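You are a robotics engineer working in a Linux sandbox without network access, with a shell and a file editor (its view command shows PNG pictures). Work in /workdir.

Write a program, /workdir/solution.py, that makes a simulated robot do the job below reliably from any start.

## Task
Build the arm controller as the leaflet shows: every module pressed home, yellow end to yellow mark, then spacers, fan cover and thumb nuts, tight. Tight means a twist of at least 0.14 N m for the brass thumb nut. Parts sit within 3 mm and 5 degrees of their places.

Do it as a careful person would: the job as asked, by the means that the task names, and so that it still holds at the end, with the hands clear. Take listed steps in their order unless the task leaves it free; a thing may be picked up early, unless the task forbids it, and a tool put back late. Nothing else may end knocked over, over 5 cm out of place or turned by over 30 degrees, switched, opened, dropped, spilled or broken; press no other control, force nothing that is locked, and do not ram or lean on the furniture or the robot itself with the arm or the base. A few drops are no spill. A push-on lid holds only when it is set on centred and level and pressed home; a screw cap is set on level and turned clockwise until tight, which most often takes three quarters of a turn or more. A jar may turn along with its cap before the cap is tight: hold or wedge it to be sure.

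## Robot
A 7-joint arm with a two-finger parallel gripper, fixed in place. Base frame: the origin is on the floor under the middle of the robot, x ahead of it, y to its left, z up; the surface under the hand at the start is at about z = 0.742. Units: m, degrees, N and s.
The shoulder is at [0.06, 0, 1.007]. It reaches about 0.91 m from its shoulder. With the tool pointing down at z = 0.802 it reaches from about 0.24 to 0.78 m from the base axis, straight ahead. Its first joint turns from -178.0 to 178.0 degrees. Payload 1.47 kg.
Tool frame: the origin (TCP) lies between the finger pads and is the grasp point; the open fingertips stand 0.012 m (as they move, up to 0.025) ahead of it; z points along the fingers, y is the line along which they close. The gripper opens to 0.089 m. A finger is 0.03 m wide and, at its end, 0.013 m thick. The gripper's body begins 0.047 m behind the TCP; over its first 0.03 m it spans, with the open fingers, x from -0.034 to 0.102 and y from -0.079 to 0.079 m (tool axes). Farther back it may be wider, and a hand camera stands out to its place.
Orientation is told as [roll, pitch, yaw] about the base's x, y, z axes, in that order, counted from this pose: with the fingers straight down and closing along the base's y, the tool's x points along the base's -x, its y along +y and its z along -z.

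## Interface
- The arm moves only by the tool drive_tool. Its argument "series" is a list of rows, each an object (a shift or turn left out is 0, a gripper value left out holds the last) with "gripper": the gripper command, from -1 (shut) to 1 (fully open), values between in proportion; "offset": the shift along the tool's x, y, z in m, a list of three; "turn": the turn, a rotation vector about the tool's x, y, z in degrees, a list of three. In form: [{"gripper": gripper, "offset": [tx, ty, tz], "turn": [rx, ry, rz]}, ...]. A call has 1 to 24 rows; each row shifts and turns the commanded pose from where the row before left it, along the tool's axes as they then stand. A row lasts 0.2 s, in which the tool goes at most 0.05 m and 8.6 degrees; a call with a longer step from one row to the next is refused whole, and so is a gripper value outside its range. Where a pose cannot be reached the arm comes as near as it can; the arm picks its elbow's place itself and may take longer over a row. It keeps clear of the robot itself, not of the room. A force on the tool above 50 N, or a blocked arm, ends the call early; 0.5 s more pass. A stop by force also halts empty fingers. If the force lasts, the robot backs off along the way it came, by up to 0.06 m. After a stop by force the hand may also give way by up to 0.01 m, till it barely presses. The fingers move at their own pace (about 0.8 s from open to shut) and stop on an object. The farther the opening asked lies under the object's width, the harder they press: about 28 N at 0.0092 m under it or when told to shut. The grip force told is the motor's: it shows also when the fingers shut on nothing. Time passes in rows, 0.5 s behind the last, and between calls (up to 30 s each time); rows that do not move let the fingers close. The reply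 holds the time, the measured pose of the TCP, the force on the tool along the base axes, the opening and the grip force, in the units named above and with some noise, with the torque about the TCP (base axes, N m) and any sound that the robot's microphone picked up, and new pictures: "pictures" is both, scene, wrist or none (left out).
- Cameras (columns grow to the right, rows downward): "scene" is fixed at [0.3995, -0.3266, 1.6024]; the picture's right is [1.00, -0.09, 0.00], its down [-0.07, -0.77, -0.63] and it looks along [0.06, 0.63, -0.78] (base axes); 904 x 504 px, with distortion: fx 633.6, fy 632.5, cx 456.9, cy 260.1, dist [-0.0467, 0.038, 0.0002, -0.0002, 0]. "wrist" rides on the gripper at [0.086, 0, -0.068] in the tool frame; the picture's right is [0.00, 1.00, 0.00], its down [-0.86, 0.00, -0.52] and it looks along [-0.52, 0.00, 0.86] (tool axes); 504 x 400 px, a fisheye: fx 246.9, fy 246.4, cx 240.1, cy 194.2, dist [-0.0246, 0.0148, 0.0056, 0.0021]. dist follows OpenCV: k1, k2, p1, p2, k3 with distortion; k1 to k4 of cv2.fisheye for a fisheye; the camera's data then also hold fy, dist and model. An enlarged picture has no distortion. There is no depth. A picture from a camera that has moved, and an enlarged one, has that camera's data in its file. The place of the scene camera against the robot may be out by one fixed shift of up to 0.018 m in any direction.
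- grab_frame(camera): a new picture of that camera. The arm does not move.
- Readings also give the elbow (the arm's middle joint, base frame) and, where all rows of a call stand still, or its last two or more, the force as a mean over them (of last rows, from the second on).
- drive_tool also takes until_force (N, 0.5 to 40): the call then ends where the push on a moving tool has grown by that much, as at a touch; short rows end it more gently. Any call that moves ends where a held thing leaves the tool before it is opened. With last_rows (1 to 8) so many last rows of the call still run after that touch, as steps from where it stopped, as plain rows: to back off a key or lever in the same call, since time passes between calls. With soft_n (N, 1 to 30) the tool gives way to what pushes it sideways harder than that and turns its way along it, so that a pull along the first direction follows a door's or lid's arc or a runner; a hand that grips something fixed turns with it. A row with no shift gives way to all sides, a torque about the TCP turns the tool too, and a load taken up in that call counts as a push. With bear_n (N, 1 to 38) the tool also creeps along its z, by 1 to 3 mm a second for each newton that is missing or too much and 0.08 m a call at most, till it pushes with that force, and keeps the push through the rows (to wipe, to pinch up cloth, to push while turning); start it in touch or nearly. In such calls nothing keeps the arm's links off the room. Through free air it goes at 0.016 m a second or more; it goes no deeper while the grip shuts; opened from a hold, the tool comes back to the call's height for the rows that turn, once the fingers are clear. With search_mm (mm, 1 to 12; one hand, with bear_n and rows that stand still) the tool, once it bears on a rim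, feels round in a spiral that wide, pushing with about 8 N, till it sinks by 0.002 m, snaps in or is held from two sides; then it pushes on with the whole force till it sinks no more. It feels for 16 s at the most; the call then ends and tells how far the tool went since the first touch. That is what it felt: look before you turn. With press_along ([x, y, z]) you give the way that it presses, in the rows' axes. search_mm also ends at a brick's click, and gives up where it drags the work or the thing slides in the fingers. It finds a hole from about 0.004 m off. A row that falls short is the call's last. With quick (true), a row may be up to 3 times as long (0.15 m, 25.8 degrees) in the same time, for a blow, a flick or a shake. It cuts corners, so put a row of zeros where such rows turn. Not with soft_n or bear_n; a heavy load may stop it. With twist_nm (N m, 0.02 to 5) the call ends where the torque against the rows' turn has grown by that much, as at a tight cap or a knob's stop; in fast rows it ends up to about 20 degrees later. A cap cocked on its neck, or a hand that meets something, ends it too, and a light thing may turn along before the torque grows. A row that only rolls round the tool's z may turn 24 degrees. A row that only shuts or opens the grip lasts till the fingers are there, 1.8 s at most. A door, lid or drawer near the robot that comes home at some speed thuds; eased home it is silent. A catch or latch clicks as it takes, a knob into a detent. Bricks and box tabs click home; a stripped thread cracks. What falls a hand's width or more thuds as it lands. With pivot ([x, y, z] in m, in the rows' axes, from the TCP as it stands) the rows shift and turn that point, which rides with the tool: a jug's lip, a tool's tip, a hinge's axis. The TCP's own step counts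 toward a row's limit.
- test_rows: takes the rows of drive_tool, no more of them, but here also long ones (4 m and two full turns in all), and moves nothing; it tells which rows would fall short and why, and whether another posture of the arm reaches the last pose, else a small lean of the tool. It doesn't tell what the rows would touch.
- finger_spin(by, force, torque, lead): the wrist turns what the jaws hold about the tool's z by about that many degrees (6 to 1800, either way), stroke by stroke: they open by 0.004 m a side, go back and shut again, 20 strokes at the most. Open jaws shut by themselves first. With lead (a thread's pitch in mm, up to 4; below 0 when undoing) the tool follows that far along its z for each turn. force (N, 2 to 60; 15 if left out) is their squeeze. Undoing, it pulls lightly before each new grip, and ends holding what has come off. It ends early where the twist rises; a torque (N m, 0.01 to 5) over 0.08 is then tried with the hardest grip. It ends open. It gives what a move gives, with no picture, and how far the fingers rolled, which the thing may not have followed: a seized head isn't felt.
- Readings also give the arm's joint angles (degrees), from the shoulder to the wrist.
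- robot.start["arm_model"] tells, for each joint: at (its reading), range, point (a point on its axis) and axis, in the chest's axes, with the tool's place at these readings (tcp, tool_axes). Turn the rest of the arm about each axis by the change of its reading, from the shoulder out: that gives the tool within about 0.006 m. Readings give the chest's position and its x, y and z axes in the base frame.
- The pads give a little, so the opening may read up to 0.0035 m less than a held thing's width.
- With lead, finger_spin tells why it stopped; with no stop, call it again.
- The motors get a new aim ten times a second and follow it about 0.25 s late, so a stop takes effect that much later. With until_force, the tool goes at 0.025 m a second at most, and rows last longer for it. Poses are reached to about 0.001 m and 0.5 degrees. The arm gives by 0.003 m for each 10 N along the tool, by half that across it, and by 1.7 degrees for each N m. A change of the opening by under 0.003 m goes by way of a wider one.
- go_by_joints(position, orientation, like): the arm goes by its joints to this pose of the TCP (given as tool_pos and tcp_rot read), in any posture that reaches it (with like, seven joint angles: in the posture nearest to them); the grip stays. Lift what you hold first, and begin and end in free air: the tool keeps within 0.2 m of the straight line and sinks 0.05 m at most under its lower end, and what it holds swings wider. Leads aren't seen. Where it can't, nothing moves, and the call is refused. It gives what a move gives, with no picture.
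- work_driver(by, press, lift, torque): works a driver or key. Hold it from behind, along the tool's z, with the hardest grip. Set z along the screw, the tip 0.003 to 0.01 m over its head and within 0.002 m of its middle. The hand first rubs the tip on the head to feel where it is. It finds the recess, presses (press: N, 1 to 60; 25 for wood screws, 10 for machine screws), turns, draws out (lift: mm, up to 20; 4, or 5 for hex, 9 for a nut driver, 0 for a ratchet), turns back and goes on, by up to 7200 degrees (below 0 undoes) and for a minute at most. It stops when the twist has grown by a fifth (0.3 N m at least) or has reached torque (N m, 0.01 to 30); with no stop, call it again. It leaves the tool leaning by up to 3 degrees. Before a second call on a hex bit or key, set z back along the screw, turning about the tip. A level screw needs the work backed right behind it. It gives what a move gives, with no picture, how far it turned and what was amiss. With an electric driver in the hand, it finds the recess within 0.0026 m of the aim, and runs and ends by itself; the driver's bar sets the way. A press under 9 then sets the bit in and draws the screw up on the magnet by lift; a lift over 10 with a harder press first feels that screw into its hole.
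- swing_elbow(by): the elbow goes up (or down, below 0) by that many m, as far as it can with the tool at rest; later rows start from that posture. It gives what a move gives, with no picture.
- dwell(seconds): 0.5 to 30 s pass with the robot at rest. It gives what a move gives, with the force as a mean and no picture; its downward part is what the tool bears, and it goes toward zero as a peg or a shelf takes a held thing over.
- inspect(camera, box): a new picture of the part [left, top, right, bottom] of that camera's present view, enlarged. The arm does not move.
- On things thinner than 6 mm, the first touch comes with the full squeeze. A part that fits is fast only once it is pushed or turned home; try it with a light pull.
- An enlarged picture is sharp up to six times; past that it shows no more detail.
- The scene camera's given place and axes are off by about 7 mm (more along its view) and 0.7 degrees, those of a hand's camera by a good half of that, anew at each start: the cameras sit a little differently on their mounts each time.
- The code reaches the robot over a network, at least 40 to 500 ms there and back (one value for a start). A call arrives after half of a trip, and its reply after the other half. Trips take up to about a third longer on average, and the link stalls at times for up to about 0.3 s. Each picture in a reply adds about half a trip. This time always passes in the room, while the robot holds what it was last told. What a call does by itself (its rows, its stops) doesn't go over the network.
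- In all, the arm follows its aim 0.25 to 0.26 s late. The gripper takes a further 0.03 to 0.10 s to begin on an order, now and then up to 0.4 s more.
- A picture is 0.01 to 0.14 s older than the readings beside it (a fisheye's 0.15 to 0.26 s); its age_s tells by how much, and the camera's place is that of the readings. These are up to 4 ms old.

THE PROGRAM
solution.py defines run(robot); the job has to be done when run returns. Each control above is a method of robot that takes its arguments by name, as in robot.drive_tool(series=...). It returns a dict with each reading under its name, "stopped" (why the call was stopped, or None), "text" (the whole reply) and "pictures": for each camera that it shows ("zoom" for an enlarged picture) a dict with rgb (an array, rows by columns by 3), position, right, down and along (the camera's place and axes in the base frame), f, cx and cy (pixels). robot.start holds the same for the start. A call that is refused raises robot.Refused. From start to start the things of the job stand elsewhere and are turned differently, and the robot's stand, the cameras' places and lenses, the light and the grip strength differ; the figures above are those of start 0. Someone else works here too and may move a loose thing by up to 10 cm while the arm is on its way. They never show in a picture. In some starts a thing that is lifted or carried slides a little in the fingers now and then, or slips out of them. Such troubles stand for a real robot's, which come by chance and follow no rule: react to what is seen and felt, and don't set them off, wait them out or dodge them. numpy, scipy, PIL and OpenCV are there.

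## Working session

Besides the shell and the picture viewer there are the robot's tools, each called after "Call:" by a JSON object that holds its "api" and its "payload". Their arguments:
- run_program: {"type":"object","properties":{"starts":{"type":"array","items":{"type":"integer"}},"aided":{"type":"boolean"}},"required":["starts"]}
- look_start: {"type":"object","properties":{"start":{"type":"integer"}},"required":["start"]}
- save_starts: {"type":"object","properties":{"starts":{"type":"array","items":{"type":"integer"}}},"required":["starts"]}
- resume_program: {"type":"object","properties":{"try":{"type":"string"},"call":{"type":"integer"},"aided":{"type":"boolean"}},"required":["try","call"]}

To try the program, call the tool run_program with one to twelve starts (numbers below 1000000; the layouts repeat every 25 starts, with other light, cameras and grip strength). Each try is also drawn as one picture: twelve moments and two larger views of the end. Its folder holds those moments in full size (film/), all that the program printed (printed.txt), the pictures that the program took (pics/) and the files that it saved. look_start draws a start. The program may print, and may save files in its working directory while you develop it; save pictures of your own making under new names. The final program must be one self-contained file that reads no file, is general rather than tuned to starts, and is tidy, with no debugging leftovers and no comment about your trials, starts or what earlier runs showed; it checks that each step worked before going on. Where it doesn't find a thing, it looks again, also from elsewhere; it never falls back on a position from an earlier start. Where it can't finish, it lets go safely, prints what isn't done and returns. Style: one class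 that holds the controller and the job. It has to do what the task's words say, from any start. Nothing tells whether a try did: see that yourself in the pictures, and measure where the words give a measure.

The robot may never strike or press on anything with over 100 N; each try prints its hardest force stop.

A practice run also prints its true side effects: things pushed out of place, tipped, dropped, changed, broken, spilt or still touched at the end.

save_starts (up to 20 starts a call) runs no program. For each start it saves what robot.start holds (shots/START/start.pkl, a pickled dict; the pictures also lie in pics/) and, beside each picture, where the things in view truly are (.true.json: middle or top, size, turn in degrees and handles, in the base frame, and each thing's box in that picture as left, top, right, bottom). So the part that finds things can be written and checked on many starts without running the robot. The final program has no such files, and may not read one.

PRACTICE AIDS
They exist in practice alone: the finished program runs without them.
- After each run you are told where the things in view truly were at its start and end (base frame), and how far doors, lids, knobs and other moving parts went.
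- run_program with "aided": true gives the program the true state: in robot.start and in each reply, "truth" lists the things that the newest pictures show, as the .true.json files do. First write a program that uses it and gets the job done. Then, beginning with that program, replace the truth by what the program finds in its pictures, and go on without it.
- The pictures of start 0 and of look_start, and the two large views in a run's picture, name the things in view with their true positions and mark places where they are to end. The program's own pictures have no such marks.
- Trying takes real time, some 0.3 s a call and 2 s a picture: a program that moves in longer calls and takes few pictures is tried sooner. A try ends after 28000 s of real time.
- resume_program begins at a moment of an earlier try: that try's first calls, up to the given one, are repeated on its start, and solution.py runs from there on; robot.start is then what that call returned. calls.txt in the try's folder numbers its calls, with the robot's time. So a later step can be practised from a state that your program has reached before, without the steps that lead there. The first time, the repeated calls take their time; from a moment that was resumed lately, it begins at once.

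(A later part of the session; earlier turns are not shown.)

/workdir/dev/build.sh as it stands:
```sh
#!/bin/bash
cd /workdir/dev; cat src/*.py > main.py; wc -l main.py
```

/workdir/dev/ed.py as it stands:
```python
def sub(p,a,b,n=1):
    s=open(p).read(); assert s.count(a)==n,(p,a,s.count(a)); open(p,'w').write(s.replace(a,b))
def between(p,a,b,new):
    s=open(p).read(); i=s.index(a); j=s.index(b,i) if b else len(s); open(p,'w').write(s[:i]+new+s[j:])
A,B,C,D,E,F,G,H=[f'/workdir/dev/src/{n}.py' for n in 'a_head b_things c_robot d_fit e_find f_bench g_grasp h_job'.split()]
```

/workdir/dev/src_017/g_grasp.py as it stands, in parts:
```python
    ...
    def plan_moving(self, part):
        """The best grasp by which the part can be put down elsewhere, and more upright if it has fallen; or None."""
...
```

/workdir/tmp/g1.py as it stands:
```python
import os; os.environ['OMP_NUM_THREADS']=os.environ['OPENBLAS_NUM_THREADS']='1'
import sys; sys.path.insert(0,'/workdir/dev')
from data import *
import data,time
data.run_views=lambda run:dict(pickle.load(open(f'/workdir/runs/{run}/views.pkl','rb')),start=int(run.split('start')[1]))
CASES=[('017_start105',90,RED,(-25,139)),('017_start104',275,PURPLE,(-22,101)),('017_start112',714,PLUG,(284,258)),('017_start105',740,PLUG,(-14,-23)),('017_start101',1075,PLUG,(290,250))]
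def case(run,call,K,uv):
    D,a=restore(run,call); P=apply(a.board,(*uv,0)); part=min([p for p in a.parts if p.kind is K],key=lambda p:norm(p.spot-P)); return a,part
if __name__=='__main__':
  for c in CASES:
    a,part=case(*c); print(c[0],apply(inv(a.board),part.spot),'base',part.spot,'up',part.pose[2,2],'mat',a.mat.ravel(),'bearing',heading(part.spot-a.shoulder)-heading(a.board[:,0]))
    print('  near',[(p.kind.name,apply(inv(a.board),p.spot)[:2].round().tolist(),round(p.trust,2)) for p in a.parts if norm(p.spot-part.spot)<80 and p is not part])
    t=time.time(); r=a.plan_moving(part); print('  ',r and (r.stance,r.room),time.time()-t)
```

```bash
cd /workdir/dev; PYTHONPATH=. python /tmp/e.py && ./build.sh && cd ../tmp && cat > g3.py <<'E'
from g1 import *
for c in CASES[int(sys.argv[1])::2]:
    a,part=case(*c); print(c,flush=True)
    for k in range(2):
        t=time.time(); r=a.plan_moving(part); print('  ',r and (r.stance.round(1).tolist(),'room %.1f fall %.1f lean %.0f cost %.0f'%(r.room,r.fall,r.lean,r.cost)),round(time.time()-t),flush=True)
E
(python g3.py 0 > g3a.txt 2>&1 &) ; python g3.py 1; sleep 60; cat g3a.txt
```

```text
1416 main.py
('017_start104', 275, namespace(name='purple driver', solids=[namespace(corners=array([[[ 10.15,  -6.05,   0.  ],
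        [-10.15,  -6.05,   0.  ],
        [-10.15,  -6.65,   0.  ],
        [ 10.15,  -6.65,   0.  ]],

       [[ 10.15,  -6.05,   6.  ],
        [-10.15,  -6.05,   6.  ],
        [-10.15,  -6.65,   6.  ],
        [ 10.15,  -6.65,   6.  ]]]), planes=array([[  0.  ,   1.  ,   0.  ,   6.05],
       [ -1.  ,  -0.  ,   0.  , -10.15],
       [  0.  ,  -1.  ,   0.  ,  -6.65],
       [  1.  ,  -0.  ,   0.  , -10.15],
       [  0.  ,   0.  ,   1.  ,  -6.  ],
       [  0.  ,   0.  ,  -1.  ,   0.  ]]), low=0, high=6, colour='pins', round=False), namespace(corners=array([[[ 10.15,  -5.1 ,   6.  ],
        [-10.15,  -5.1 ,   6.  ],
        [-10.15,  -7.6 ,   6.  ],
        [ 10.15,  -7.6 ,   6.  ]],

       [[ 10.15,  -5.1 ,   8.5 ],
        [-10.15,  -5.1 ,   8.5 ],
        [-10.15,  -7.6 ,   8.5 ],
        [ 10.15,  -7.6 ,   8.5 ]]]), planes=array([[  0.  ,   1.  ,   0.  ,   5.1 ],
       [ -1.  ,  -0.  ,   0.  , -10.15],
       [  0.  ,  -1.  ,   0.  ,  -7.6 ],
       [  1.  ,  -0.  ,   0.  , -10.15],
       [  0.  ,   0.  ,   1.  ,  -8.5 ],
       [  0.  ,   0.  ,  -1.  ,   6.  ]]), low=6, high=8.5, colour='black', round=False), namespace(corners=array([[[ 10.15,   6.65,   0.  ],
        [-10.15,   6.65,   0.  ],
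        [-10.15,   6.05,   0.  ],
        [ 10.15,   6.05,   0.  ]],

       [[ 10.15,   6.65,   6.  ],
        [-10.15,   6.65,   6.  ],
        [-10.15,   6.05,   6.  ],
        [ 10.15,   6.05,   6.  ]]]), planes=array([[  0.  ,   1.  ,   0.  ,  -6.65],
       [ -1.  ,  -0.  ,   0.  , -10.15],
       [  0.  ,  -1.  ,   0.  ,   6.05],
       [  1.  ,  -0.  ,   0.  , -10.15],
       [  0.  ,   0.  ,   1.  ,  -6.  ],
       [  0.  ,   0.  ,  -1.  ,   0.  ]]), low=0, high=6, colour='pins', round=False), namespace(corners=array([[[ 10.15,   7.6 ,   6.  ],
        [-10.15,   7.6 ,   6.  ],
        [-10.15,   5.1 ,   6.  ],
        [ 10.15,   5.1 ,   6.  ]],

       [[ 10.15,   7.6 ,   8.5 ],
        [-10.15,   7.6 ,   8.5 ],
        [-10.15,   5.1 ,   8.5 ],
        [ 10.15,   5.1 ,   8.5 ]]]), planes=array([[  0.  ,   1.  ,   0.  ,  -7.6 ],
       [ -1.  ,  -0.  ,   0.  , -10.15],
       [  0.  ,  -1.  ,   0.  ,   5.1 ],
       [  1.  ,  -0.  ,   0.  , -10.15],
       [  0.  ,   0.  ,   1.  ,  -8.5 ],
       [  0.  ,   0.  ,  -1.  ,   6.  ]]), low=6, high=8.5, colour='black', round=False), namespace(corners=array([[[ 10.5 ,   7.75,   8.5 ],
        [-10.5 ,   7.75,   8.5 ],
        [-10.5 ,  -7.75,   8.5 ],
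        [ 10.5 ,  -7.75,   8.5 ]],

       [[ 10.5 ,   7.75,  10.1 ],
        [-10.5 ,   7.75,  10.1 ],
        [-10.5 ,  -7.75,  10.1 ],
        [ 10.5 ,  -7.75,  10.1 ]]]), planes=array([[  0.  ,   1.  ,   0.  ,  -7.75],
       [ -1.  ,  -0.  ,   0.  , -10.5 ],
       [  0.  ,  -1.  ,   0.  ,  -7.75],
       [  1.  ,  -0.  ,   0.  , -10.5 ],
       [  0.  ,   0.  ,   1.  , -10.1 ],
       [  0.  ,   0.  ,  -1.  ,   8.5 ]]), low=8.5, high=10.1, colour='purple', round=False), namespace(corners=array([[[ -7.17,   5.  ,  10.1 ],
        [-10.03,   5.  ,  10.1 ],
        [-10.03,  -5.  ,  10.1 ],
        [ -7.17,  -5.  ,  10.1 ]],

       [[ -7.17,   5.  ,  10.2 ],
        [-10.03,   5.  ,  10.2 ],
        [-10.03,  -5.  ,  10.2 ],
        [ -7.17,  -5.  ,  10.2 ]]]), planes=array([[  0.  ,   1.  ,   0.  ,  -5.  ],
       [ -1.  ,  -0.  ,   0.  , -10.03],
       [  0.  ,  -1.  ,   0.  ,  -5.  ],
       [  1.  ,  -0.  ,   0.  ,   7.17],
       [  0.  ,   0.  ,   1.  , -10.2 ],
       [  0.  ,   0.  ,  -1.  ,  10.1 ]]), low=10.1, high=10.2, colour='yellow', round=False), namespace(corners=array([[[ 8.5,  5.2, 10.1],
        [-4.5,  5.2, 10.1],
        [-4.5, -5.2, 10.1],
        [ 8.5, -5.2, 10.1]],

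       [[ 8.5,  5.2, 13. ],
        [-4.5,  5.2, 13. ],
        [-4.5, -5.2, 13. ],
        [ 8.5, -5.2, 13. ]]]), planes=array([[  0. ,   1. ,   0. ,  -5.2],
       [ -1. ,  -0. ,   0. ,  -4.5],
       [  0. ,  -1. ,   0. ,  -5.2],
       [  1. ,  -0. ,   0. ,  -8.5],
       [  0. ,   0. ,   1. , -13. ],
       [  0. ,   0. ,  -1. ,  10.1]]), low=10.1, high=13, colour='purple', round=False), namespace(corners=array([[[ 8.5 , -4.18, 13.  ],
        [-4.5 , -4.18, 13.  ],
        [-4.5 , -5.22, 13.  ],
        [ 8.5 , -5.22, 13.  ]],

       [[ 8.5 , -4.18, 21.8 ],
        [-4.5 , -4.18, 21.8 ],
        [-4.5 , -5.22, 21.8 ],
        [ 8.5 , -5.22, 21.8 ]]]), planes=array([[  0.  ,   1.  ,   0.  ,   4.18],
       [ -1.  ,  -0.  ,   0.  ,  -4.5 ],
       [  0.  ,  -1.  ,   0.  ,  -5.22],
       [  1.  ,  -0.  ,   0.  ,  -8.5 ],
       [  0.  ,   0.  ,   1.  , -21.8 ],
       [  0.  ,   0.  ,  -1.  ,  13.  ]]), low=13, high=21.8, colour='purple', round=False), namespace(corners=array([[[ 8.5 , -1.83, 13.  ],
        [-4.5 , -1.83, 13.  ],
        [-4.5 , -2.87, 13.  ],
        [ 8.5 , -2.87, 13.  ]],

       [[ 8.5 , -1.83, 21.8 ],
        [-4.5 , -1.83, 21.8 ],
        [-4.5 , -2.87, 21.8 ],
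        [ 8.5 , -2.87, 21.8 ]]]), planes=array([[  0.  ,   1.  ,   0.  ,   1.83],
       [ -1.  ,  -0.  ,   0.  ,  -4.5 ],
       [  0.  ,  -1.  ,   0.  ,  -2.87],
       [  1.  ,  -0.  ,   0.  ,  -8.5 ],
       [  0.  ,   0.  ,   1.  , -21.8 ],
       [  0.  ,   0.  ,  -1.  ,  13.  ]]), low=13, high=21.8, colour='purple', round=False), namespace(corners=array([[[ 8.5 ,  0.52, 13.  ],
        [-4.5 ,  0.52, 13.  ],
        [-4.5 , -0.52, 13.  ],
        [ 8.5 , -0.52, 13.  ]],

       [[ 8.5 ,  0.52, 21.8 ],
        [-4.5 ,  0.52, 21.8 ],
        [-4.5 , -0.52, 21.8 ],
        [ 8.5 , -0.52, 21.8 ]]]), planes=array([[  0.  ,   1.  ,   0.  ,  -0.52],
       [ -1.  ,  -0.  ,   0.  ,  -4.5 ],
       [  0.  ,  -1.  ,   0.  ,  -0.52],
       [  1.  ,  -0.  ,   0.  ,  -8.5 ],
       [  0.  ,   0.  ,   1.  , -21.8 ],
       [  0.  ,   0.  ,  -1.  ,  13.  ]]), low=13, high=21.8, colour='purple', round=False), namespace(corners=array([[[ 8.5 ,  2.87, 13.  ],
        [-4.5 ,  2.87, 13.  ],
        [-4.5 ,  1.83, 13.  ],
        [ 8.5 ,  1.83, 13.  ]],

       [[ 8.5 ,  2.87, 21.8 ],
        [-4.5 ,  2.87, 21.8 ],
        [-4.5 ,  1.83, 21.8 ],
        [ 8.5 ,  1.83, 21.8 ]]]), planes=array([[  0.  ,   1.  ,   0.  ,  -2.87],
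       [ -1.  ,  -0.  ,   0.  ,  -4.5 ],
       [  0.  ,  -1.  ,   0.  ,   1.83],
       [  1.  ,  -0.  ,   0.  ,  -8.5 ],
       [  0.  ,   0.  ,   1.  , -21.8 ],
       [  0.  ,   0.  ,  -1.  ,  13.  ]]), low=13, high=21.8, colour='purple', round=False), namespace(corners=array([[[ 8.5 ,  5.22, 13.  ],
        [-4.5 ,  5.22, 13.  ],
        [-4.5 ,  4.18, 13.  ],
        [ 8.5 ,  4.18, 13.  ]],

       [[ 8.5 ,  5.22, 21.8 ],
        [-4.5 ,  5.22, 21.8 ],
        [-4.5 ,  4.18, 21.8 ],
        [ 8.5 ,  4.18, 21.8 ]]]), planes=array([[  0.  ,   1.  ,   0.  ,  -5.22],
       [ -1.  ,  -0.  ,   0.  ,  -4.5 ],
       [  0.  ,  -1.  ,   0.  ,   4.18],
       [  1.  ,  -0.  ,   0.  ,  -8.5 ],
       [  0.  ,   0.  ,   1.  , -21.8 ],
       [  0.  ,   0.  ,  -1.  ,  13.  ]]), low=13, high=21.8, colour='purple', round=False)], turns=1, corners=array([[ 10.15,  -6.05,   0.  ],
       [-10.15,  -6.05,   0.  ],
       [-10.15,  -6.65,   0.  ],
       [ 10.15,  -6.65,   0.  ],
       [ 10.15,  -6.05,   6.  ],
       [-10.15,  -6.05,   6.  ],
       [-10.15,  -6.65,   6.  ],
       [ 10.15,  -6.65,   6.  ],
       [ 10.15,  -5.1 ,   6.  ],
       [-10.15,  -5.1 ,   6.  ],
       [-10.15,  -7.6 ,   6.  ],
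       [ 10.15,  -7.6 ,   6.  ],
       [ 10.15,  -5.1 ,   8.5 ],
       [-10.15,  -5.1 ,   8.5 ],
       [-10.15,  -7.6 ,   8.5 ],
       [ 10.15,  -7.6 ,   8.5 ],
       [ 10.15,   6.65,   0.  ],
       [-10.15,   6.65,   0.  ],
       [-10.15,   6.05,   0.  ],
       [ 10.15,   6.05,   0.  ],
       [ 10.15,   6.65,   6.  ],
       [-10.15,   6.65,   6.  ],
       [-10.15,   6.05,   6.  ],
       [ 10.15,   6.05,   6.  ],
       [ 10.15,   7.6 ,   6.  ],
       [-10.15,   7.6 ,   6.  ],
       [-10.15,   5.1 ,   6.  ],
       [ 10.15,   5.1 ,   6.  ],
       [ 10.15,   7.6 ,   8.5 ],
       [-10.15,   7.6 ,   8.5 ],
       [-10.15,   5.1 ,   8.5 ],
       [ 10.15,   5.1 ,   8.5 ],
       [ 10.5 ,   7.75,   8.5 ],
       [-10.5 ,   7.75,   8.5 ],
       [-10.5 ,  -7.75,   8.5 ],
       [ 10.5 ,  -7.75,   8.5 ],
       [ 10.5 ,   7.75,  10.1 ],
       [-10.5 ,   7.75,  10.1 ],
       [-10.5 ,  -7.75,  10.1 ],
       [ 10.5 ,  -7.75,  10.1 ],
       [ -7.17,   5.  ,  10.1 ],
       [-10.03,   5.  ,  10.1 ],
       [-10.03,  -5.  ,  10.1 ],
       [ -7.17,  -5.  ,  10.1 ],
       [ -7.17,   5.  ,  10.2 ],
       [-10.03,   5.  ,  10.2 ],
       [-10.03,  -5.  ,  10.2 ],
       [ -7.17,  -5.  ,  10.2 ],
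       [  8.5 ,   5.2 ,  10.1 ],
       [ -4.5 ,   5.2 ,  10.1 ],
       [ -4.5 ,  -5.2 ,  10.1 ],
       [  8.5 ,  -5.2 ,  10.1 ],
       [  8.5 ,   5.2 ,  13.  ],
       [ -4.5 ,   5.2 ,  13.  ],
       [ -4.5 ,  -5.2 ,  13.  ],
       [  8.5 ,  -5.2 ,  13.  ],
       [  8.5 ,  -4.18,  13.  ],
       [ -4.5 ,  -4.18,  13.  ],
       [ -4.5 ,  -5.22,  13.  ],
       [  8.5 ,  -5.22,  13.  ],
       [  8.5 ,  -4.18,  21.8 ],
       [ -4.5 ,  -4.18,  21.8 ],
       [ -4.5 ,  -5.22,  21.8 ],
       [  8.5 ,  -5.22,  21.8 ],
       [  8.5 ,  -1.83,  13.  ],
       [ -4.5 ,  -1.83,  13.  ],
       [ -4.5 ,  -2.87,  13.  ],
       [  8.5 ,  -2.87,  13.  ],
       [  8.5 ,  -1.83,  21.8 ],
       [ -4.5 ,  -1.83,  21.8 ],
       [ -4.5 ,  -2.87,  21.8 ],
       [  8.5 ,  -2.87,  21.8 ],
       [  8.5 ,   0.52,  13.  ],
       [ -4.5 ,   0.52,  13.  ],
       [ -4.5 ,  -0.52,  13.  ],
       [  8.5 ,  -0.52,  13.  ],
       [  8.5 ,   0.52,  21.8 ],
       [ -4.5 ,   0.52,  21.8 ],
       [ -4.5 ,  -0.52,  21.8 ],
       [  8.5 ,  -0.52,  21.8 ],
       [  8.5 ,   2.87,  13.  ],
       [ -4.5 ,   2.87,  13.  ],
       [ -4.5 ,   1.83,  13.  ],
       [  8.5 ,   1.83,  13.  ],
       [  8.5 ,   2.87,  21.8 ],
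       [ -4.5 ,   2.87,  21.8 ],
       [ -4.5 ,   1.83,  21.8 ],
       [  8.5 ,   1.83,  21.8 ],
       [  8.5 ,   5.22,  13.  ],
       [ -4.5 ,   5.22,  13.  ],
       [ -4.5 ,   4.18,  13.  ],
       [  8.5 ,   4.18,  13.  ],
       [  8.5 ,   5.22,  21.8 ],
       [ -4.5 ,   5.22,  21.8 ],
       [ -4.5 ,   4.18,  21.8 ],
       [  8.5 ,   4.18,  21.8 ]]), edges=[array([[-8.89, -6.35,  0.75],
       [-8.89, -6.35,  2.25],
       [-8.89, -6.35,  3.75],
       ...,
       [ 8.5 ,  4.18, 18.13],
       [ 8.5 ,  4.18, 19.6 ],
       [ 8.5 ,  4.18, 21.07]], shape=(750, 3)), array([[0., 0., 1.],
       [0., 0., 1.],
       [0., 0., 1.],
       ...,
       [0., 0., 1.],
       [0., 0., 1.],
       [0., 0., 1.]], shape=(750, 3)), array([[[ 0.,  0.,  0.,  0.],
        [ 0.,  0.,  0.,  0.]],

       [[ 0.,  0.,  0.,  0.],
        [ 0.,  0.,  0.,  0.]],

       [[ 0.,  0.,  0.,  0.],
        [ 0.,  0.,  0.,  0.]],

       ...,

       [[ 0., -0.,  0.,  0.],
        [ 0., -0.,  0., -0.]],

       [[ 0., -0.,  0.,  0.],
        [ 0., -0.,  0., -0.]],

       [[ 0., -0.,  0.,  0.],
        [ 0., -0.,  0., -0.]]], shape=(750, 2, 4))], middle=array([ 0. ,  0. , 10.9]), size=array([21. , 15.5, 21.8]), boxes=[(array([-4.5 , -5.22, 10.1 ]), array([ 8.5 ,  5.22, 21.8 ])), (array([-10.5 ,  -7.75,   0.  ]), array([10.5 ,  7.75, 10.2 ]))], warm=False, balance=array([ 1.02, -0.  , 11.53]), colours={'black', 'yellow', 'purple'}, skin=array([[-4.5 , -5.22, 10.1 ],
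       [-4.5 , -5.22, 12.44],
       [-4.5 , -5.22, 14.78],
       ...,
       [10.5 ,  7.75,  5.1 ],
       [10.5 ,  7.75,  7.65],
       [10.5 ,  7.75, 10.2 ]], shape=(342, 3)), width=10.4, hold=(2, 11.4, 0)), (-22, 101))
   ([-0.1, 0.0, -6.1, -4.3, 3.6, 7.6, 0.6], 'room 2.0 fall 0.0 lean 102 cost 120') 40
   ([-0.0, 0.3, -7.8, -3.8, 3.8, 7.8, 0.0], 'room 2.0 fall 0.0 lean 102 cost 119') 41
('017_start105', 740, namespace(name='green plug', solids=[namespace(corners=array([[[ 8.6,  5. ,  0. ],
        [-8.6,  5. ,  0. ],
        [-8.6, -5. ,  0. ],
        [ 8.6, -5. ,  0. ]],

       [[ 8.6,  5. ,  6.8],
        [-8.6,  5. ,  6.8],
        [-8.6, -5. ,  6.8],
        [ 8.6, -5. ,  6.8]]]), planes=array([[ 0. ,  1. ,  0. , -5. ],
       [-1. , -0. ,  0. , -8.6],
       [ 0. , -1. ,  0. , -5. ],
       [ 1. , -0. ,  0. , -8.6],
       [ 0. ,  0. ,  1. , -6.8],
       [ 0. ,  0. , -1. ,  0. ]]), low=0, high=6.8, colour='green', round=False), namespace(corners=array([[[ 10.35,   7.35,   6.8 ],
        [-10.35,   7.35,   6.8 ],
        [-10.35,  -7.35,   6.8 ],
        [ 10.35,  -7.35,   6.8 ]],

       [[ 10.35,   7.35,  20.6 ],
        [-10.35,   7.35,  20.6 ],
        [-10.35,  -7.35,  20.6 ],
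        [ 10.35,  -7.35,  20.6 ]]]), planes=array([[  0.  ,   1.  ,   0.  ,  -7.35],
       [ -1.  ,  -0.  ,   0.  , -10.35],
       [  0.  ,  -1.  ,   0.  ,  -7.35],
       [  1.  ,  -0.  ,   0.  , -10.35],
       [  0.  ,   0.  ,   1.  , -20.6 ],
       [  0.  ,   0.  ,  -1.  ,   6.8 ]]), low=6.8, high=20.6, colour='green', round=False), namespace(corners=array([[[-4.15,  0.  , 20.6 ],
        [-4.21,  0.48, 20.6 ],
        [-4.4 ,  0.92, 20.6 ],
        [-4.69,  1.31, 20.6 ],
        [-5.07,  1.6 , 20.6 ],
        [-5.52,  1.79, 20.6 ],
        [-6.  ,  1.85, 20.6 ],
        [-6.48,  1.79, 20.6 ],
        [-6.92,  1.6 , 20.6 ],
        [-7.31,  1.31, 20.6 ],
        [-7.6 ,  0.92, 20.6 ],
        [-7.79,  0.48, 20.6 ],
        [-7.85,  0.  , 20.6 ],
        [-7.79, -0.48, 20.6 ],
        [-7.6 , -0.93, 20.6 ],
        [-7.31, -1.31, 20.6 ],
        [-6.93, -1.6 , 20.6 ],
        [-6.48, -1.79, 20.6 ],
        [-6.  , -1.85, 20.6 ],
        [-5.52, -1.79, 20.6 ],
        [-5.07, -1.6 , 20.6 ],
        [-4.69, -1.31, 20.6 ],
        [-4.4 , -0.93, 20.6 ],
        [-4.21, -0.48, 20.6 ]],

       [[-4.15,  0.  , 20.7 ],
        [-4.21,  0.48, 20.7 ],
        [-4.4 ,  0.92, 20.7 ],
        [-4.69,  1.31, 20.7 ],
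        [-5.07,  1.6 , 20.7 ],
        [-5.52,  1.79, 20.7 ],
        [-6.  ,  1.85, 20.7 ],
        [-6.48,  1.79, 20.7 ],
        [-6.92,  1.6 , 20.7 ],
        [-7.31,  1.31, 20.7 ],
        [-7.6 ,  0.92, 20.7 ],
        [-7.79,  0.48, 20.7 ],
        [-7.85,  0.  , 20.7 ],
        [-7.79, -0.48, 20.7 ],
        [-7.6 , -0.93, 20.7 ],
        [-7.31, -1.31, 20.7 ],
        [-6.93, -1.6 , 20.7 ],
        [-6.48, -1.79, 20.7 ],
        [-6.  , -1.85, 20.7 ],
        [-5.52, -1.79, 20.7 ],
        [-5.07, -1.6 , 20.7 ],
        [-4.69, -1.31, 20.7 ],
        [-4.4 , -0.93, 20.7 ],
        [-4.21, -0.48, 20.7 ]]]), planes=array([[  0.99,   0.13,   0.  ,   4.11],
       [  0.92,   0.38,   0.  ,   3.71],
       [  0.79,   0.61,   0.  ,   2.93],
       [  0.61,   0.79,   0.  ,   1.82],
       [  0.38,   0.92,   0.  ,   0.46],
       [  0.13,   0.99,   0.  ,  -1.05],
       [ -0.13,   0.99,   0.  ,  -2.62],
       [ -0.38,   0.92,   0.  ,  -4.13],
       [ -0.61,   0.79,   0.  ,  -5.49],
       [ -0.79,   0.61,   0.  ,  -6.59],
       [ -0.92,   0.38,   0.  ,  -7.38],
       [ -0.99,   0.13,   0.  ,  -7.78],
       [ -0.99,  -0.13,   0.  ,  -7.78],
       [ -0.92,  -0.38,   0.  ,  -7.38],
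< truncated lines 380-4250 >
...     [ 0.  ,  0.  ,  1.  ],
       [ 0.  ,  0.  ,  1.  ],
       [ 0.  ,  0.  ,  1.  ],
       [ 0.  ,  0.  ,  1.  ],
       [ 0.  ,  0.  ,  1.  ],
       [ 0.  ,  0.  ,  1.  ],
       [ 0.  ,  0.  ,  1.  ],
       [ 1.  ,  0.  ,  0.  ],
       [ 1.  ,  0.  ,  0.  ],
       [ 1.  ,  0.  ,  0.  ],
       [ 1.  ,  0.  ,  0.  ],
       [ 1.  ,  0.  ,  0.  ],
       [ 1.  ,  0.  ,  0.  ],
       [ 1.  ,  0.  ,  0.  ],
       [ 1.  ,  0.  ,  0.  ],
       [ 1.  ,  0.  ,  0.  ],
       [ 1.  ,  0.  ,  0.  ],
       [ 1.  ,  0.  ,  0.  ],
       [ 1.  ,  0.  ,  0.  ],
       [ 1.  ,  0.  ,  0.  ],
       [ 1.  ,  0.  ,  0.  ],
       [ 1.  ,  0.  ,  0.  ],
       [ 1.  ,  0.  ,  0.  ],
       [ 1.  ,  0.  ,  0.  ],
       [ 1.  ,  0.  ,  0.  ],
       [ 1.  ,  0.  ,  0.  ],
       [ 1.  ,  0.  ,  0.  ],
       [ 1.  ,  0.  ,  0.  ],
       [ 1.  ,  0.  ,  0.  ],
       [ 1.  ,  0.  ,  0.  ],
       [ 1.  ,  0.  ,  0.  ],
       [ 1.  ,  0.  ,  0.  ],
       [ 1.  ,  0.  ,  0.  ],
       [ 1.  ,  0.  ,  0.  ],
       [ 1.  ,  0.  ,  0.  ],
       [ 1.  ,  0.  ,  0.  ],
       [ 1.  ,  0.  ,  0.  ],
       [ 0.  ,  0.  ,  1.  ],
       [ 0.  ,  0.  ,  1.  ],
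       [ 0.  ,  0.  ,  1.  ],
       [ 0.  ,  0.  ,  1.  ],
       [ 0.  ,  0.  ,  1.  ],
       [ 0.  ,  0.  ,  1.  ],
       [ 0.  ,  0.  ,  1.  ],
       [ 0.  ,  0.  ,  1.  ],
       [ 0.  ,  0.  ,  1.  ],
       [ 0.  ,  0.  ,  1.  ],
       [ 0.13,  0.99,  0.  ],
       [-0.13,  0.99,  0.  ],
       [-0.38,  0.92,  0.  ],
       [-0.61,  0.79,  0.  ],
       [-0.79,  0.61,  0.  ],
       [-0.92,  0.38,  0.  ],
       [-0.99,  0.13,  0.  ],
       [-0.99, -0.13,  0.  ],
       [-0.92, -0.38,  0.  ],
       [-0.79, -0.61,  0.  ],
       [-0.61, -0.79,  0.  ],
       [-0.38, -0.92,  0.  ],
       [-0.13, -0.99,  0.  ],
       [ 0.13, -0.99,  0.  ],
       [ 0.38, -0.92,  0.  ],
       [ 0.61, -0.79,  0.  ],
       [ 0.79, -0.61,  0.  ],
       [ 0.92, -0.38,  0.  ],
       [ 0.99, -0.13,  0.  ],
       [ 0.99,  0.13,  0.  ],
       [ 0.92,  0.38,  0.  ],
       [ 0.79,  0.61,  0.  ],
       [ 0.61,  0.79,  0.  ],
       [ 0.38,  0.92,  0.  ],
       [ 0.13,  0.99,  0.  ],
       [-0.13,  0.99,  0.  ],
       [-0.38,  0.92,  0.  ],
       [-0.61,  0.79,  0.  ],
       [-0.79,  0.61,  0.  ],
       [-0.92,  0.38,  0.  ],
       [-0.99,  0.13,  0.  ],
       [-0.99, -0.13,  0.  ],
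       [-0.92, -0.38,  0.  ],
       [-0.79, -0.61,  0.  ],
       [-0.61, -0.79,  0.  ],
       [-0.38, -0.92,  0.  ],
       [-0.13, -0.99,  0.  ],
       [ 0.13, -0.99,  0.  ],
       [ 0.38, -0.92,  0.  ],
       [ 0.61, -0.79,  0.  ],
       [ 0.79, -0.61,  0.  ],
       [ 0.92, -0.38,  0.  ],
       [ 0.99, -0.13,  0.  ],
       [ 0.99,  0.13,  0.  ],
       [ 0.92,  0.38,  0.  ],
       [ 0.79,  0.61,  0.  ],
       [ 0.61,  0.79,  0.  ],
       [ 0.38,  0.92,  0.  ],
       [ 0.13,  0.99,  0.  ],
       [-0.13,  0.99,  0.  ],
       [-0.38,  0.92,  0.  ],
       [-0.61,  0.79,  0.  ],
       [-0.79,  0.61,  0.  ],
       [-0.92,  0.38,  0.  ],
       [-0.99,  0.13,  0.  ],
       [-0.99, -0.13,  0.  ],
       [-0.92, -0.38,  0.  ],
       [-0.79, -0.61,  0.  ],
       [-0.61, -0.79,  0.  ],
       [-0.38, -0.92,  0.  ],
       [-0.13, -0.99,  0.  ],
       [ 0.13, -0.99,  0.  ],
       [ 0.38, -0.92,  0.  ],
       [ 0.61, -0.79,  0.  ],
       [ 0.79, -0.61,  0.  ],
       [ 0.92, -0.38,  0.  ],
       [ 0.99, -0.13,  0.  ],
       [ 0.99,  0.13,  0.  ],
       [ 0.92,  0.38,  0.  ],
       [ 0.79,  0.61,  0.  ],
       [ 0.61,  0.79,  0.  ],
       [ 0.38,  0.92,  0.  ]]), array([[[0., 0., 0., 0.],
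        [0., 0., 0., 0.]],

       [[0., 0., 0., 0.],
        [0., 0., 0., 0.]],

       [[0., 0., 0., 0.],
        [0., 0., 0., 0.]],

       ...,

       [[0., 0., 0., 0.],
        [0., 0., 0., 0.]],

       [[0., 0., 0., 0.],
        [0., 0., 0., 0.]],

       [[0., 0., 0., 0.],
        [0., 0., 0., 0.]]], shape=(316, 2, 4))], middle=array([ 0.  ,  0.  , 10.35]), size=array([20.7, 14.7, 20.7]), boxes=[(array([-10.35,  -7.35,   0.  ]), array([10.35,  7.35, 20.7 ]))], warm=False, balance=array([ 0.  , -0.  , 11.46]), colours={'metal', 'green'}, skin=array([[-10.35,  -7.35,   0.  ],
       [-10.35,  -7.35,   2.59],
       [-10.35,  -7.35,   5.17],
       [-10.35,  -7.35,   7.76],
       [-10.35,  -7.35,  10.35],
       [-10.35,  -7.35,  12.94],
       [-10.35,  -7.35,  15.52],
       [-10.35,  -7.35,  18.11],
       [-10.35,  -7.35,  20.7 ],
       [-10.35,  -4.9 ,   0.  ],
       [-10.35,  -4.9 ,   2.59],
       [-10.35,  -4.9 ,   5.17],
       [-10.35,  -4.9 ,   7.76],
       [-10.35,  -4.9 ,  10.35],
       [-10.35,  -4.9 ,  12.94],
       [-10.35,  -4.9 ,  15.52],
       [-10.35,  -4.9 ,  18.11],
       [-10.35,  -4.9 ,  20.7 ],
       [-10.35,  -2.45,   0.  ],
       [-10.35,  -2.45,   2.59],
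       [-10.35,  -2.45,   5.17],
       [-10.35,  -2.45,   7.76],
       [-10.35,  -2.45,  10.35],
       [-10.35,  -2.45,  12.94],
       [-10.35,  -2.45,  15.52],
       [-10.35,  -2.45,  18.11],
       [-10.35,  -2.45,  20.7 ],
       [-10.35,   0.  ,   0.  ],
       [-10.35,   0.  ,   2.59],
       [-10.35,   0.  ,   5.17],
       [-10.35,   0.  ,   7.76],
       [-10.35,   0.  ,  10.35],
       [-10.35,   0.  ,  12.94],
       [-10.35,   0.  ,  15.52],
       [-10.35,   0.  ,  18.11],
       [-10.35,   0.  ,  20.7 ],
       [-10.35,   2.45,   0.  ],
       [-10.35,   2.45,   2.59],
       [-10.35,   2.45,   5.17],
       [-10.35,   2.45,   7.76],
       [-10.35,   2.45,  10.35],
       [-10.35,   2.45,  12.94],
       [-10.35,   2.45,  15.52],
       [-10.35,   2.45,  18.11],
       [-10.35,   2.45,  20.7 ],
       [-10.35,   4.9 ,   0.  ],
       [-10.35,   4.9 ,   2.59],
       [-10.35,   4.9 ,   5.17],
       [-10.35,   4.9 ,   7.76],
       [-10.35,   4.9 ,  10.35],
       [-10.35,   4.9 ,  12.94],
       [-10.35,   4.9 ,  15.52],
       [-10.35,   4.9 ,  18.11],
       [-10.35,   4.9 ,  20.7 ],
       [-10.35,   7.35,   0.  ],
       [-10.35,   7.35,   2.59],
       [-10.35,   7.35,   5.17],
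       [-10.35,   7.35,   7.76],
       [-10.35,   7.35,  10.35],
       [-10.35,   7.35,  12.94],
       [-10.35,   7.35,  15.52],
       [-10.35,   7.35,  18.11],
       [-10.35,   7.35,  20.7 ],
       [ -7.76,  -7.35,   0.  ],
       [ -7.76,  -7.35,   2.59],
       [ -7.76,  -7.35,   5.17],
       [ -7.76,  -7.35,   7.76],
       [ -7.76,  -7.35,  10.35],
       [ -7.76,  -7.35,  12.94],
       [ -7.76,  -7.35,  15.52],
       [ -7.76,  -7.35,  18.11],
       [ -7.76,  -7.35,  20.7 ],
       [ -7.76,  -4.9 ,   0.  ],
       [ -7.76,  -4.9 ,  20.7 ],
       [ -7.76,  -2.45,   0.  ],
       [ -7.76,  -2.45,  20.7 ],
       [ -7.76,   0.  ,   0.  ],
       [ -7.76,   0.  ,  20.7 ],
       [ -7.76,   2.45,   0.  ],
       [ -7.76,   2.45,  20.7 ],
       [ -7.76,   4.9 ,   0.  ],
       [ -7.76,   4.9 ,  20.7 ],
       [ -7.76,   7.35,   0.  ],
       [ -7.76,   7.35,   2.59],
       [ -7.76,   7.35,   5.17],
       [ -7.76,   7.35,   7.76],
       [ -7.76,   7.35,  10.35],
       [ -7.76,   7.35,  12.94],
       [ -7.76,   7.35,  15.52],
       [ -7.76,   7.35,  18.11],
       [ -7.76,   7.35,  20.7 ],
       [ -5.17,  -7.35,   0.  ],
       [ -5.17,  -7.35,   2.59],
       [ -5.17,  -7.35,   5.17],
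       [ -5.17,  -7.35,   7.76],
       [ -5.17,  -7.35,  10.35],
       [ -5.17,  -7.35,  12.94],
       [ -5.17,  -7.35,  15.52],
       [ -5.17,  -7.35,  18.11],
       [ -5.17,  -7.35,  20.7 ],
       [ -5.17,  -4.9 ,   0.  ],
       [ -5.17,  -4.9 ,  20.7 ],
       [ -5.17,  -2.45,   0.  ],
       [ -5.17,  -2.45,  20.7 ],
       [ -5.17,   0.  ,   0.  ],
       [ -5.17,   0.  ,  20.7 ],
       [ -5.17,   2.45,   0.  ],
       [ -5.17,   2.45,  20.7 ],
       [ -5.17,   4.9 ,   0.  ],
       [ -5.17,   4.9 ,  20.7 ],
       [ -5.17,   7.35,   0.  ],
       [ -5.17,   7.35,   2.59],
       [ -5.17,   7.35,   5.17],
       [ -5.17,   7.35,   7.76],
       [ -5.17,   7.35,  10.35],
       [ -5.17,   7.35,  12.94],
       [ -5.17,   7.35,  15.52],
       [ -5.17,   7.35,  18.11],
       [ -5.17,   7.35,  20.7 ],
       [ -2.59,  -7.35,   0.  ],
       [ -2.59,  -7.35,   2.59],
       [ -2.59,  -7.35,   5.17],
       [ -2.59,  -7.35,   7.76],
       [ -2.59,  -7.35,  10.35],
       [ -2.59,  -7.35,  12.94],
       [ -2.59,  -7.35,  15.52],
       [ -2.59,  -7.35,  18.11],
       [ -2.59,  -7.35,  20.7 ],
       [ -2.59,  -4.9 ,   0.  ],
       [ -2.59,  -4.9 ,  20.7 ],
       [ -2.59,  -2.45,   0.  ],
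       [ -2.59,  -2.45,  20.7 ],
       [ -2.59,   0.  ,   0.  ],
       [ -2.59,   0.  ,  20.7 ],
       [ -2.59,   2.45,   0.  ],
       [ -2.59,   2.45,  20.7 ],
       [ -2.59,   4.9 ,   0.  ],
       [ -2.59,   4.9 ,  20.7 ],
       [ -2.59,   7.35,   0.  ],
       [ -2.59,   7.35,   2.59],
       [ -2.59,   7.35,   5.17],
       [ -2.59,   7.35,   7.76],
       [ -2.59,   7.35,  10.35],
       [ -2.59,   7.35,  12.94],
       [ -2.59,   7.35,  15.52],
       [ -2.59,   7.35,  18.11],
       [ -2.59,   7.35,  20.7 ],
       [  0.  ,  -7.35,   0.  ],
       [  0.  ,  -7.35,   2.59],
       [  0.  ,  -7.35,   5.17],
       [  0.  ,  -7.35,   7.76],
       [  0.  ,  -7.35,  10.35],
       [  0.  ,  -7.35,  12.94],
       [  0.  ,  -7.35,  15.52],
       [  0.  ,  -7.35,  18.11],
       [  0.  ,  -7.35,  20.7 ],
       [  0.  ,  -4.9 ,   0.  ],
       [  0.  ,  -4.9 ,  20.7 ],
       [  0.  ,  -2.45,   0.  ],
       [  0.  ,  -2.45,  20.7 ],
       [  0.  ,   0.  ,   0.  ],
       [  0.  ,   0.  ,  20.7 ],
       [  0.  ,   2.45,   0.  ],
       [  0.  ,   2.45,  20.7 ],
       [  0.  ,   4.9 ,   0.  ],
       [  0.  ,   4.9 ,  20.7 ],
       [  0.  ,   7.35,   0.  ],
       [  0.  ,   7.35,   2.59],
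       [  0.  ,   7.35,   5.17],
       [  0.  ,   7.35,   7.76],
       [  0.  ,   7.35,  10.35],
       [  0.  ,   7.35,  12.94],
       [  0.  ,   7.35,  15.52],
       [  0.  ,   7.35,  18.11],
       [  0.  ,   7.35,  20.7 ],
       [  2.59,  -7.35,   0.  ],
       [  2.59,  -7.35,   2.59],
       [  2.59,  -7.35,   5.17],
       [  2.59,  -7.35,   7.76],
       [  2.59,  -7.35,  10.35],
       [  2.59,  -7.35,  12.94],
       [  2.59,  -7.35,  15.52],
       [  2.59,  -7.35,  18.11],
       [  2.59,  -7.35,  20.7 ],
       [  2.59,  -4.9 ,   0.  ],
       [  2.59,  -4.9 ,  20.7 ],
       [  2.59,  -2.45,   0.  ],
       [  2.59,  -2.45,  20.7 ],
       [  2.59,   0.  ,   0.  ],
       [  2.59,   0.  ,  20.7 ],
       [  2.59,   2.45,   0.  ],
       [  2.59,   2.45,  20.7 ],
       [  2.59,   4.9 ,   0.  ],
       [  2.59,   4.9 ,  20.7 ],
       [  2.59,   7.35,   0.  ],
       [  2.59,   7.35,   2.59],
       [  2.59,   7.35,   5.17],
       [  2.59,   7.35,   7.76],
       [  2.59,   7.35,  10.35],
       [  2.59,   7.35,  12.94],
       [  2.59,   7.35,  15.52],
       [  2.59,   7.35,  18.11],
       [  2.59,   7.35,  20.7 ],
       [  5.17,  -7.35,   0.  ],
       [  5.17,  -7.35,   2.59],
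       [  5.17,  -7.35,   5.17],
       [  5.17,  -7.35,   7.76],
       [  5.17,  -7.35,  10.35],
       [  5.17,  -7.35,  12.94],
       [  5.17,  -7.35,  15.52],
       [  5.17,  -7.35,  18.11],
       [  5.17,  -7.35,  20.7 ],
       [  5.17,  -4.9 ,   0.  ],
       [  5.17,  -4.9 ,  20.7 ],
       [  5.17,  -2.45,   0.  ],
       [  5.17,  -2.45,  20.7 ],
       [  5.17,   0.  ,   0.  ],
       [  5.17,   0.  ,  20.7 ],
       [  5.17,   2.45,   0.  ],
       [  5.17,   2.45,  20.7 ],
       [  5.17,   4.9 ,   0.  ],
       [  5.17,   4.9 ,  20.7 ],
       [  5.17,   7.35,   0.  ],
       [  5.17,   7.35,   2.59],
       [  5.17,   7.35,   5.17],
       [  5.17,   7.35,   7.76],
       [  5.17,   7.35,  10.35],
       [  5.17,   7.35,  12.94],
       [  5.17,   7.35,  15.52],
       [  5.17,   7.35,  18.11],
       [  5.17,   7.35,  20.7 ],
       [  7.76,  -7.35,   0.  ],
       [  7.76,  -7.35,   2.59],
       [  7.76,  -7.35,   5.17],
       [  7.76,  -7.35,   7.76],
       [  7.76,  -7.35,  10.35],
       [  7.76,  -7.35,  12.94],
       [  7.76,  -7.35,  15.52],
       [  7.76,  -7.35,  18.11],
       [  7.76,  -7.35,  20.7 ],
       [  7.76,  -4.9 ,   0.  ],
       [  7.76,  -4.9 ,  20.7 ],
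       [  7.76,  -2.45,   0.  ],
       [  7.76,  -2.45,  20.7 ],
       [  7.76,   0.  ,   0.  ],
       [  7.76,   0.  ,  20.7 ],
       [  7.76,   2.45,   0.  ],
       [  7.76,   2.45,  20.7 ],
       [  7.76,   4.9 ,   0.  ],
       [  7.76,   4.9 ,  20.7 ],
       [  7.76,   7.35,   0.  ],
       [  7.76,   7.35,   2.59],
       [  7.76,   7.35,   5.17],
       [  7.76,   7.35,   7.76],
       [  7.76,   7.35,  10.35],
       [  7.76,   7.35,  12.94],
       [  7.76,   7.35,  15.52],
       [  7.76,   7.35,  18.11],
       [  7.76,   7.35,  20.7 ],
       [ 10.35,  -7.35,   0.  ],
       [ 10.35,  -7.35,   2.59],
       [ 10.35,  -7.35,   5.17],
       [ 10.35,  -7.35,   7.76],
       [ 10.35,  -7.35,  10.35],
       [ 10.35,  -7.35,  12.94],
       [ 10.35,  -7.35,  15.52],
       [ 10.35,  -7.35,  18.11],
       [ 10.35,  -7.35,  20.7 ],
       [ 10.35,  -4.9 ,   0.  ],
       [ 10.35,  -4.9 ,   2.59],
       [ 10.35,  -4.9 ,   5.17],
       [ 10.35,  -4.9 ,   7.76],
       [ 10.35,  -4.9 ,  10.35],
       [ 10.35,  -4.9 ,  12.94],
       [ 10.35,  -4.9 ,  15.52],
       [ 10.35,  -4.9 ,  18.11],
       [ 10.35,  -4.9 ,  20.7 ],
       [ 10.35,  -2.45,   0.  ],
       [ 10.35,  -2.45,   2.59],
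       [ 10.35,  -2.45,   5.17],
       [ 10.35,  -2.45,   7.76],
       [ 10.35,  -2.45,  10.35],
       [ 10.35,  -2.45,  12.94],
       [ 10.35,  -2.45,  15.52],
       [ 10.35,  -2.45,  18.11],
       [ 10.35,  -2.45,  20.7 ],
       [ 10.35,   0.  ,   0.  ],
       [ 10.35,   0.  ,   2.59],
       [ 10.35,   0.  ,   5.17],
       [ 10.35,   0.  ,   7.76],
       [ 10.35,   0.  ,  10.35],
       [ 10.35,   0.  ,  12.94],
       [ 10.35,   0.  ,  15.52],
       [ 10.35,   0.  ,  18.11],
       [ 10.35,   0.  ,  20.7 ],
       [ 10.35,   2.45,   0.  ],
       [ 10.35,   2.45,   2.59],
       [ 10.35,   2.45,   5.17],
       [ 10.35,   2.45,   7.76],
       [ 10.35,   2.45,  10.35],
       [ 10.35,   2.45,  12.94],
       [ 10.35,   2.45,  15.52],
       [ 10.35,   2.45,  18.11],
       [ 10.35,   2.45,  20.7 ],
       [ 10.35,   4.9 ,   0.  ],
       [ 10.35,   4.9 ,   2.59],
       [ 10.35,   4.9 ,   5.17],
       [ 10.35,   4.9 ,   7.76],
       [ 10.35,   4.9 ,  10.35],
       [ 10.35,   4.9 ,  12.94],
       [ 10.35,   4.9 ,  15.52],
       [ 10.35,   4.9 ,  18.11],
       [ 10.35,   4.9 ,  20.7 ],
       [ 10.35,   7.35,   0.  ],
       [ 10.35,   7.35,   2.59],
       [ 10.35,   7.35,   5.17],
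       [ 10.35,   7.35,   7.76],
       [ 10.35,   7.35,  10.35],
       [ 10.35,   7.35,  12.94],
       [ 10.35,   7.35,  15.52],
       [ 10.35,   7.35,  18.11],
       [ 10.35,   7.35,  20.7 ]]), width=14.7, hold=(0, 10, 0)), (290, 250))
   ([66.9, 66.7, 27.3, -0.4, 2.1, 5.6, 0.3], 'room 3.6 fall 0.0 lean 0 cost -83') 22
   ([66.1, 66.5, 27.3, 0.0, 2.4, 5.9, 0.7], 'room 3.5 fall 0.0 lean 0 cost -83') 22
```

```bash
cd /workdir/tmp; sed -i 's/print(c,flush=True)/print(c[0],c[3],flush=True)/' g3.py; grep -a "room\|^   None" g3a.txt | cut -c1-200 | head -20; rm g3a.txt
```

```text
   ([66.7, -15.2, -42.1, 2.6, 2.8, 9.5, 0.6], 'room 0.4 fall 2.8 lean 0 cost 79') 39
   ([-18.8, 67.9, -42.4, -0.8, 2.1, 2.8, 0.7], 'room -0.2 fall 2.6 lean 0 cost 98') 40
   ([66.2, 66.5, -10.1, -0.1, 2.2, 4.3, 0.9], 'room 7.2 fall 0.0 lean 0 cost -116') 24
   ([66.8, 67.5, -9.8, 0.1, 2.8, 4.0, 0.1], 'room 7.2 fall 0.1 lean 0 cost -115') 27
   ([66.9, 66.7, 27.3, -0.4, 2.1, 5.6, 0.3], 'room 3.6 fall 0.0 lean 0 cost -83') 22
   ([66.1, 66.5, 27.3, 0.0, 2.4, 5.9, 0.7], 'room 3.5 fall 0.0 lean 0 cost -83') 22
```

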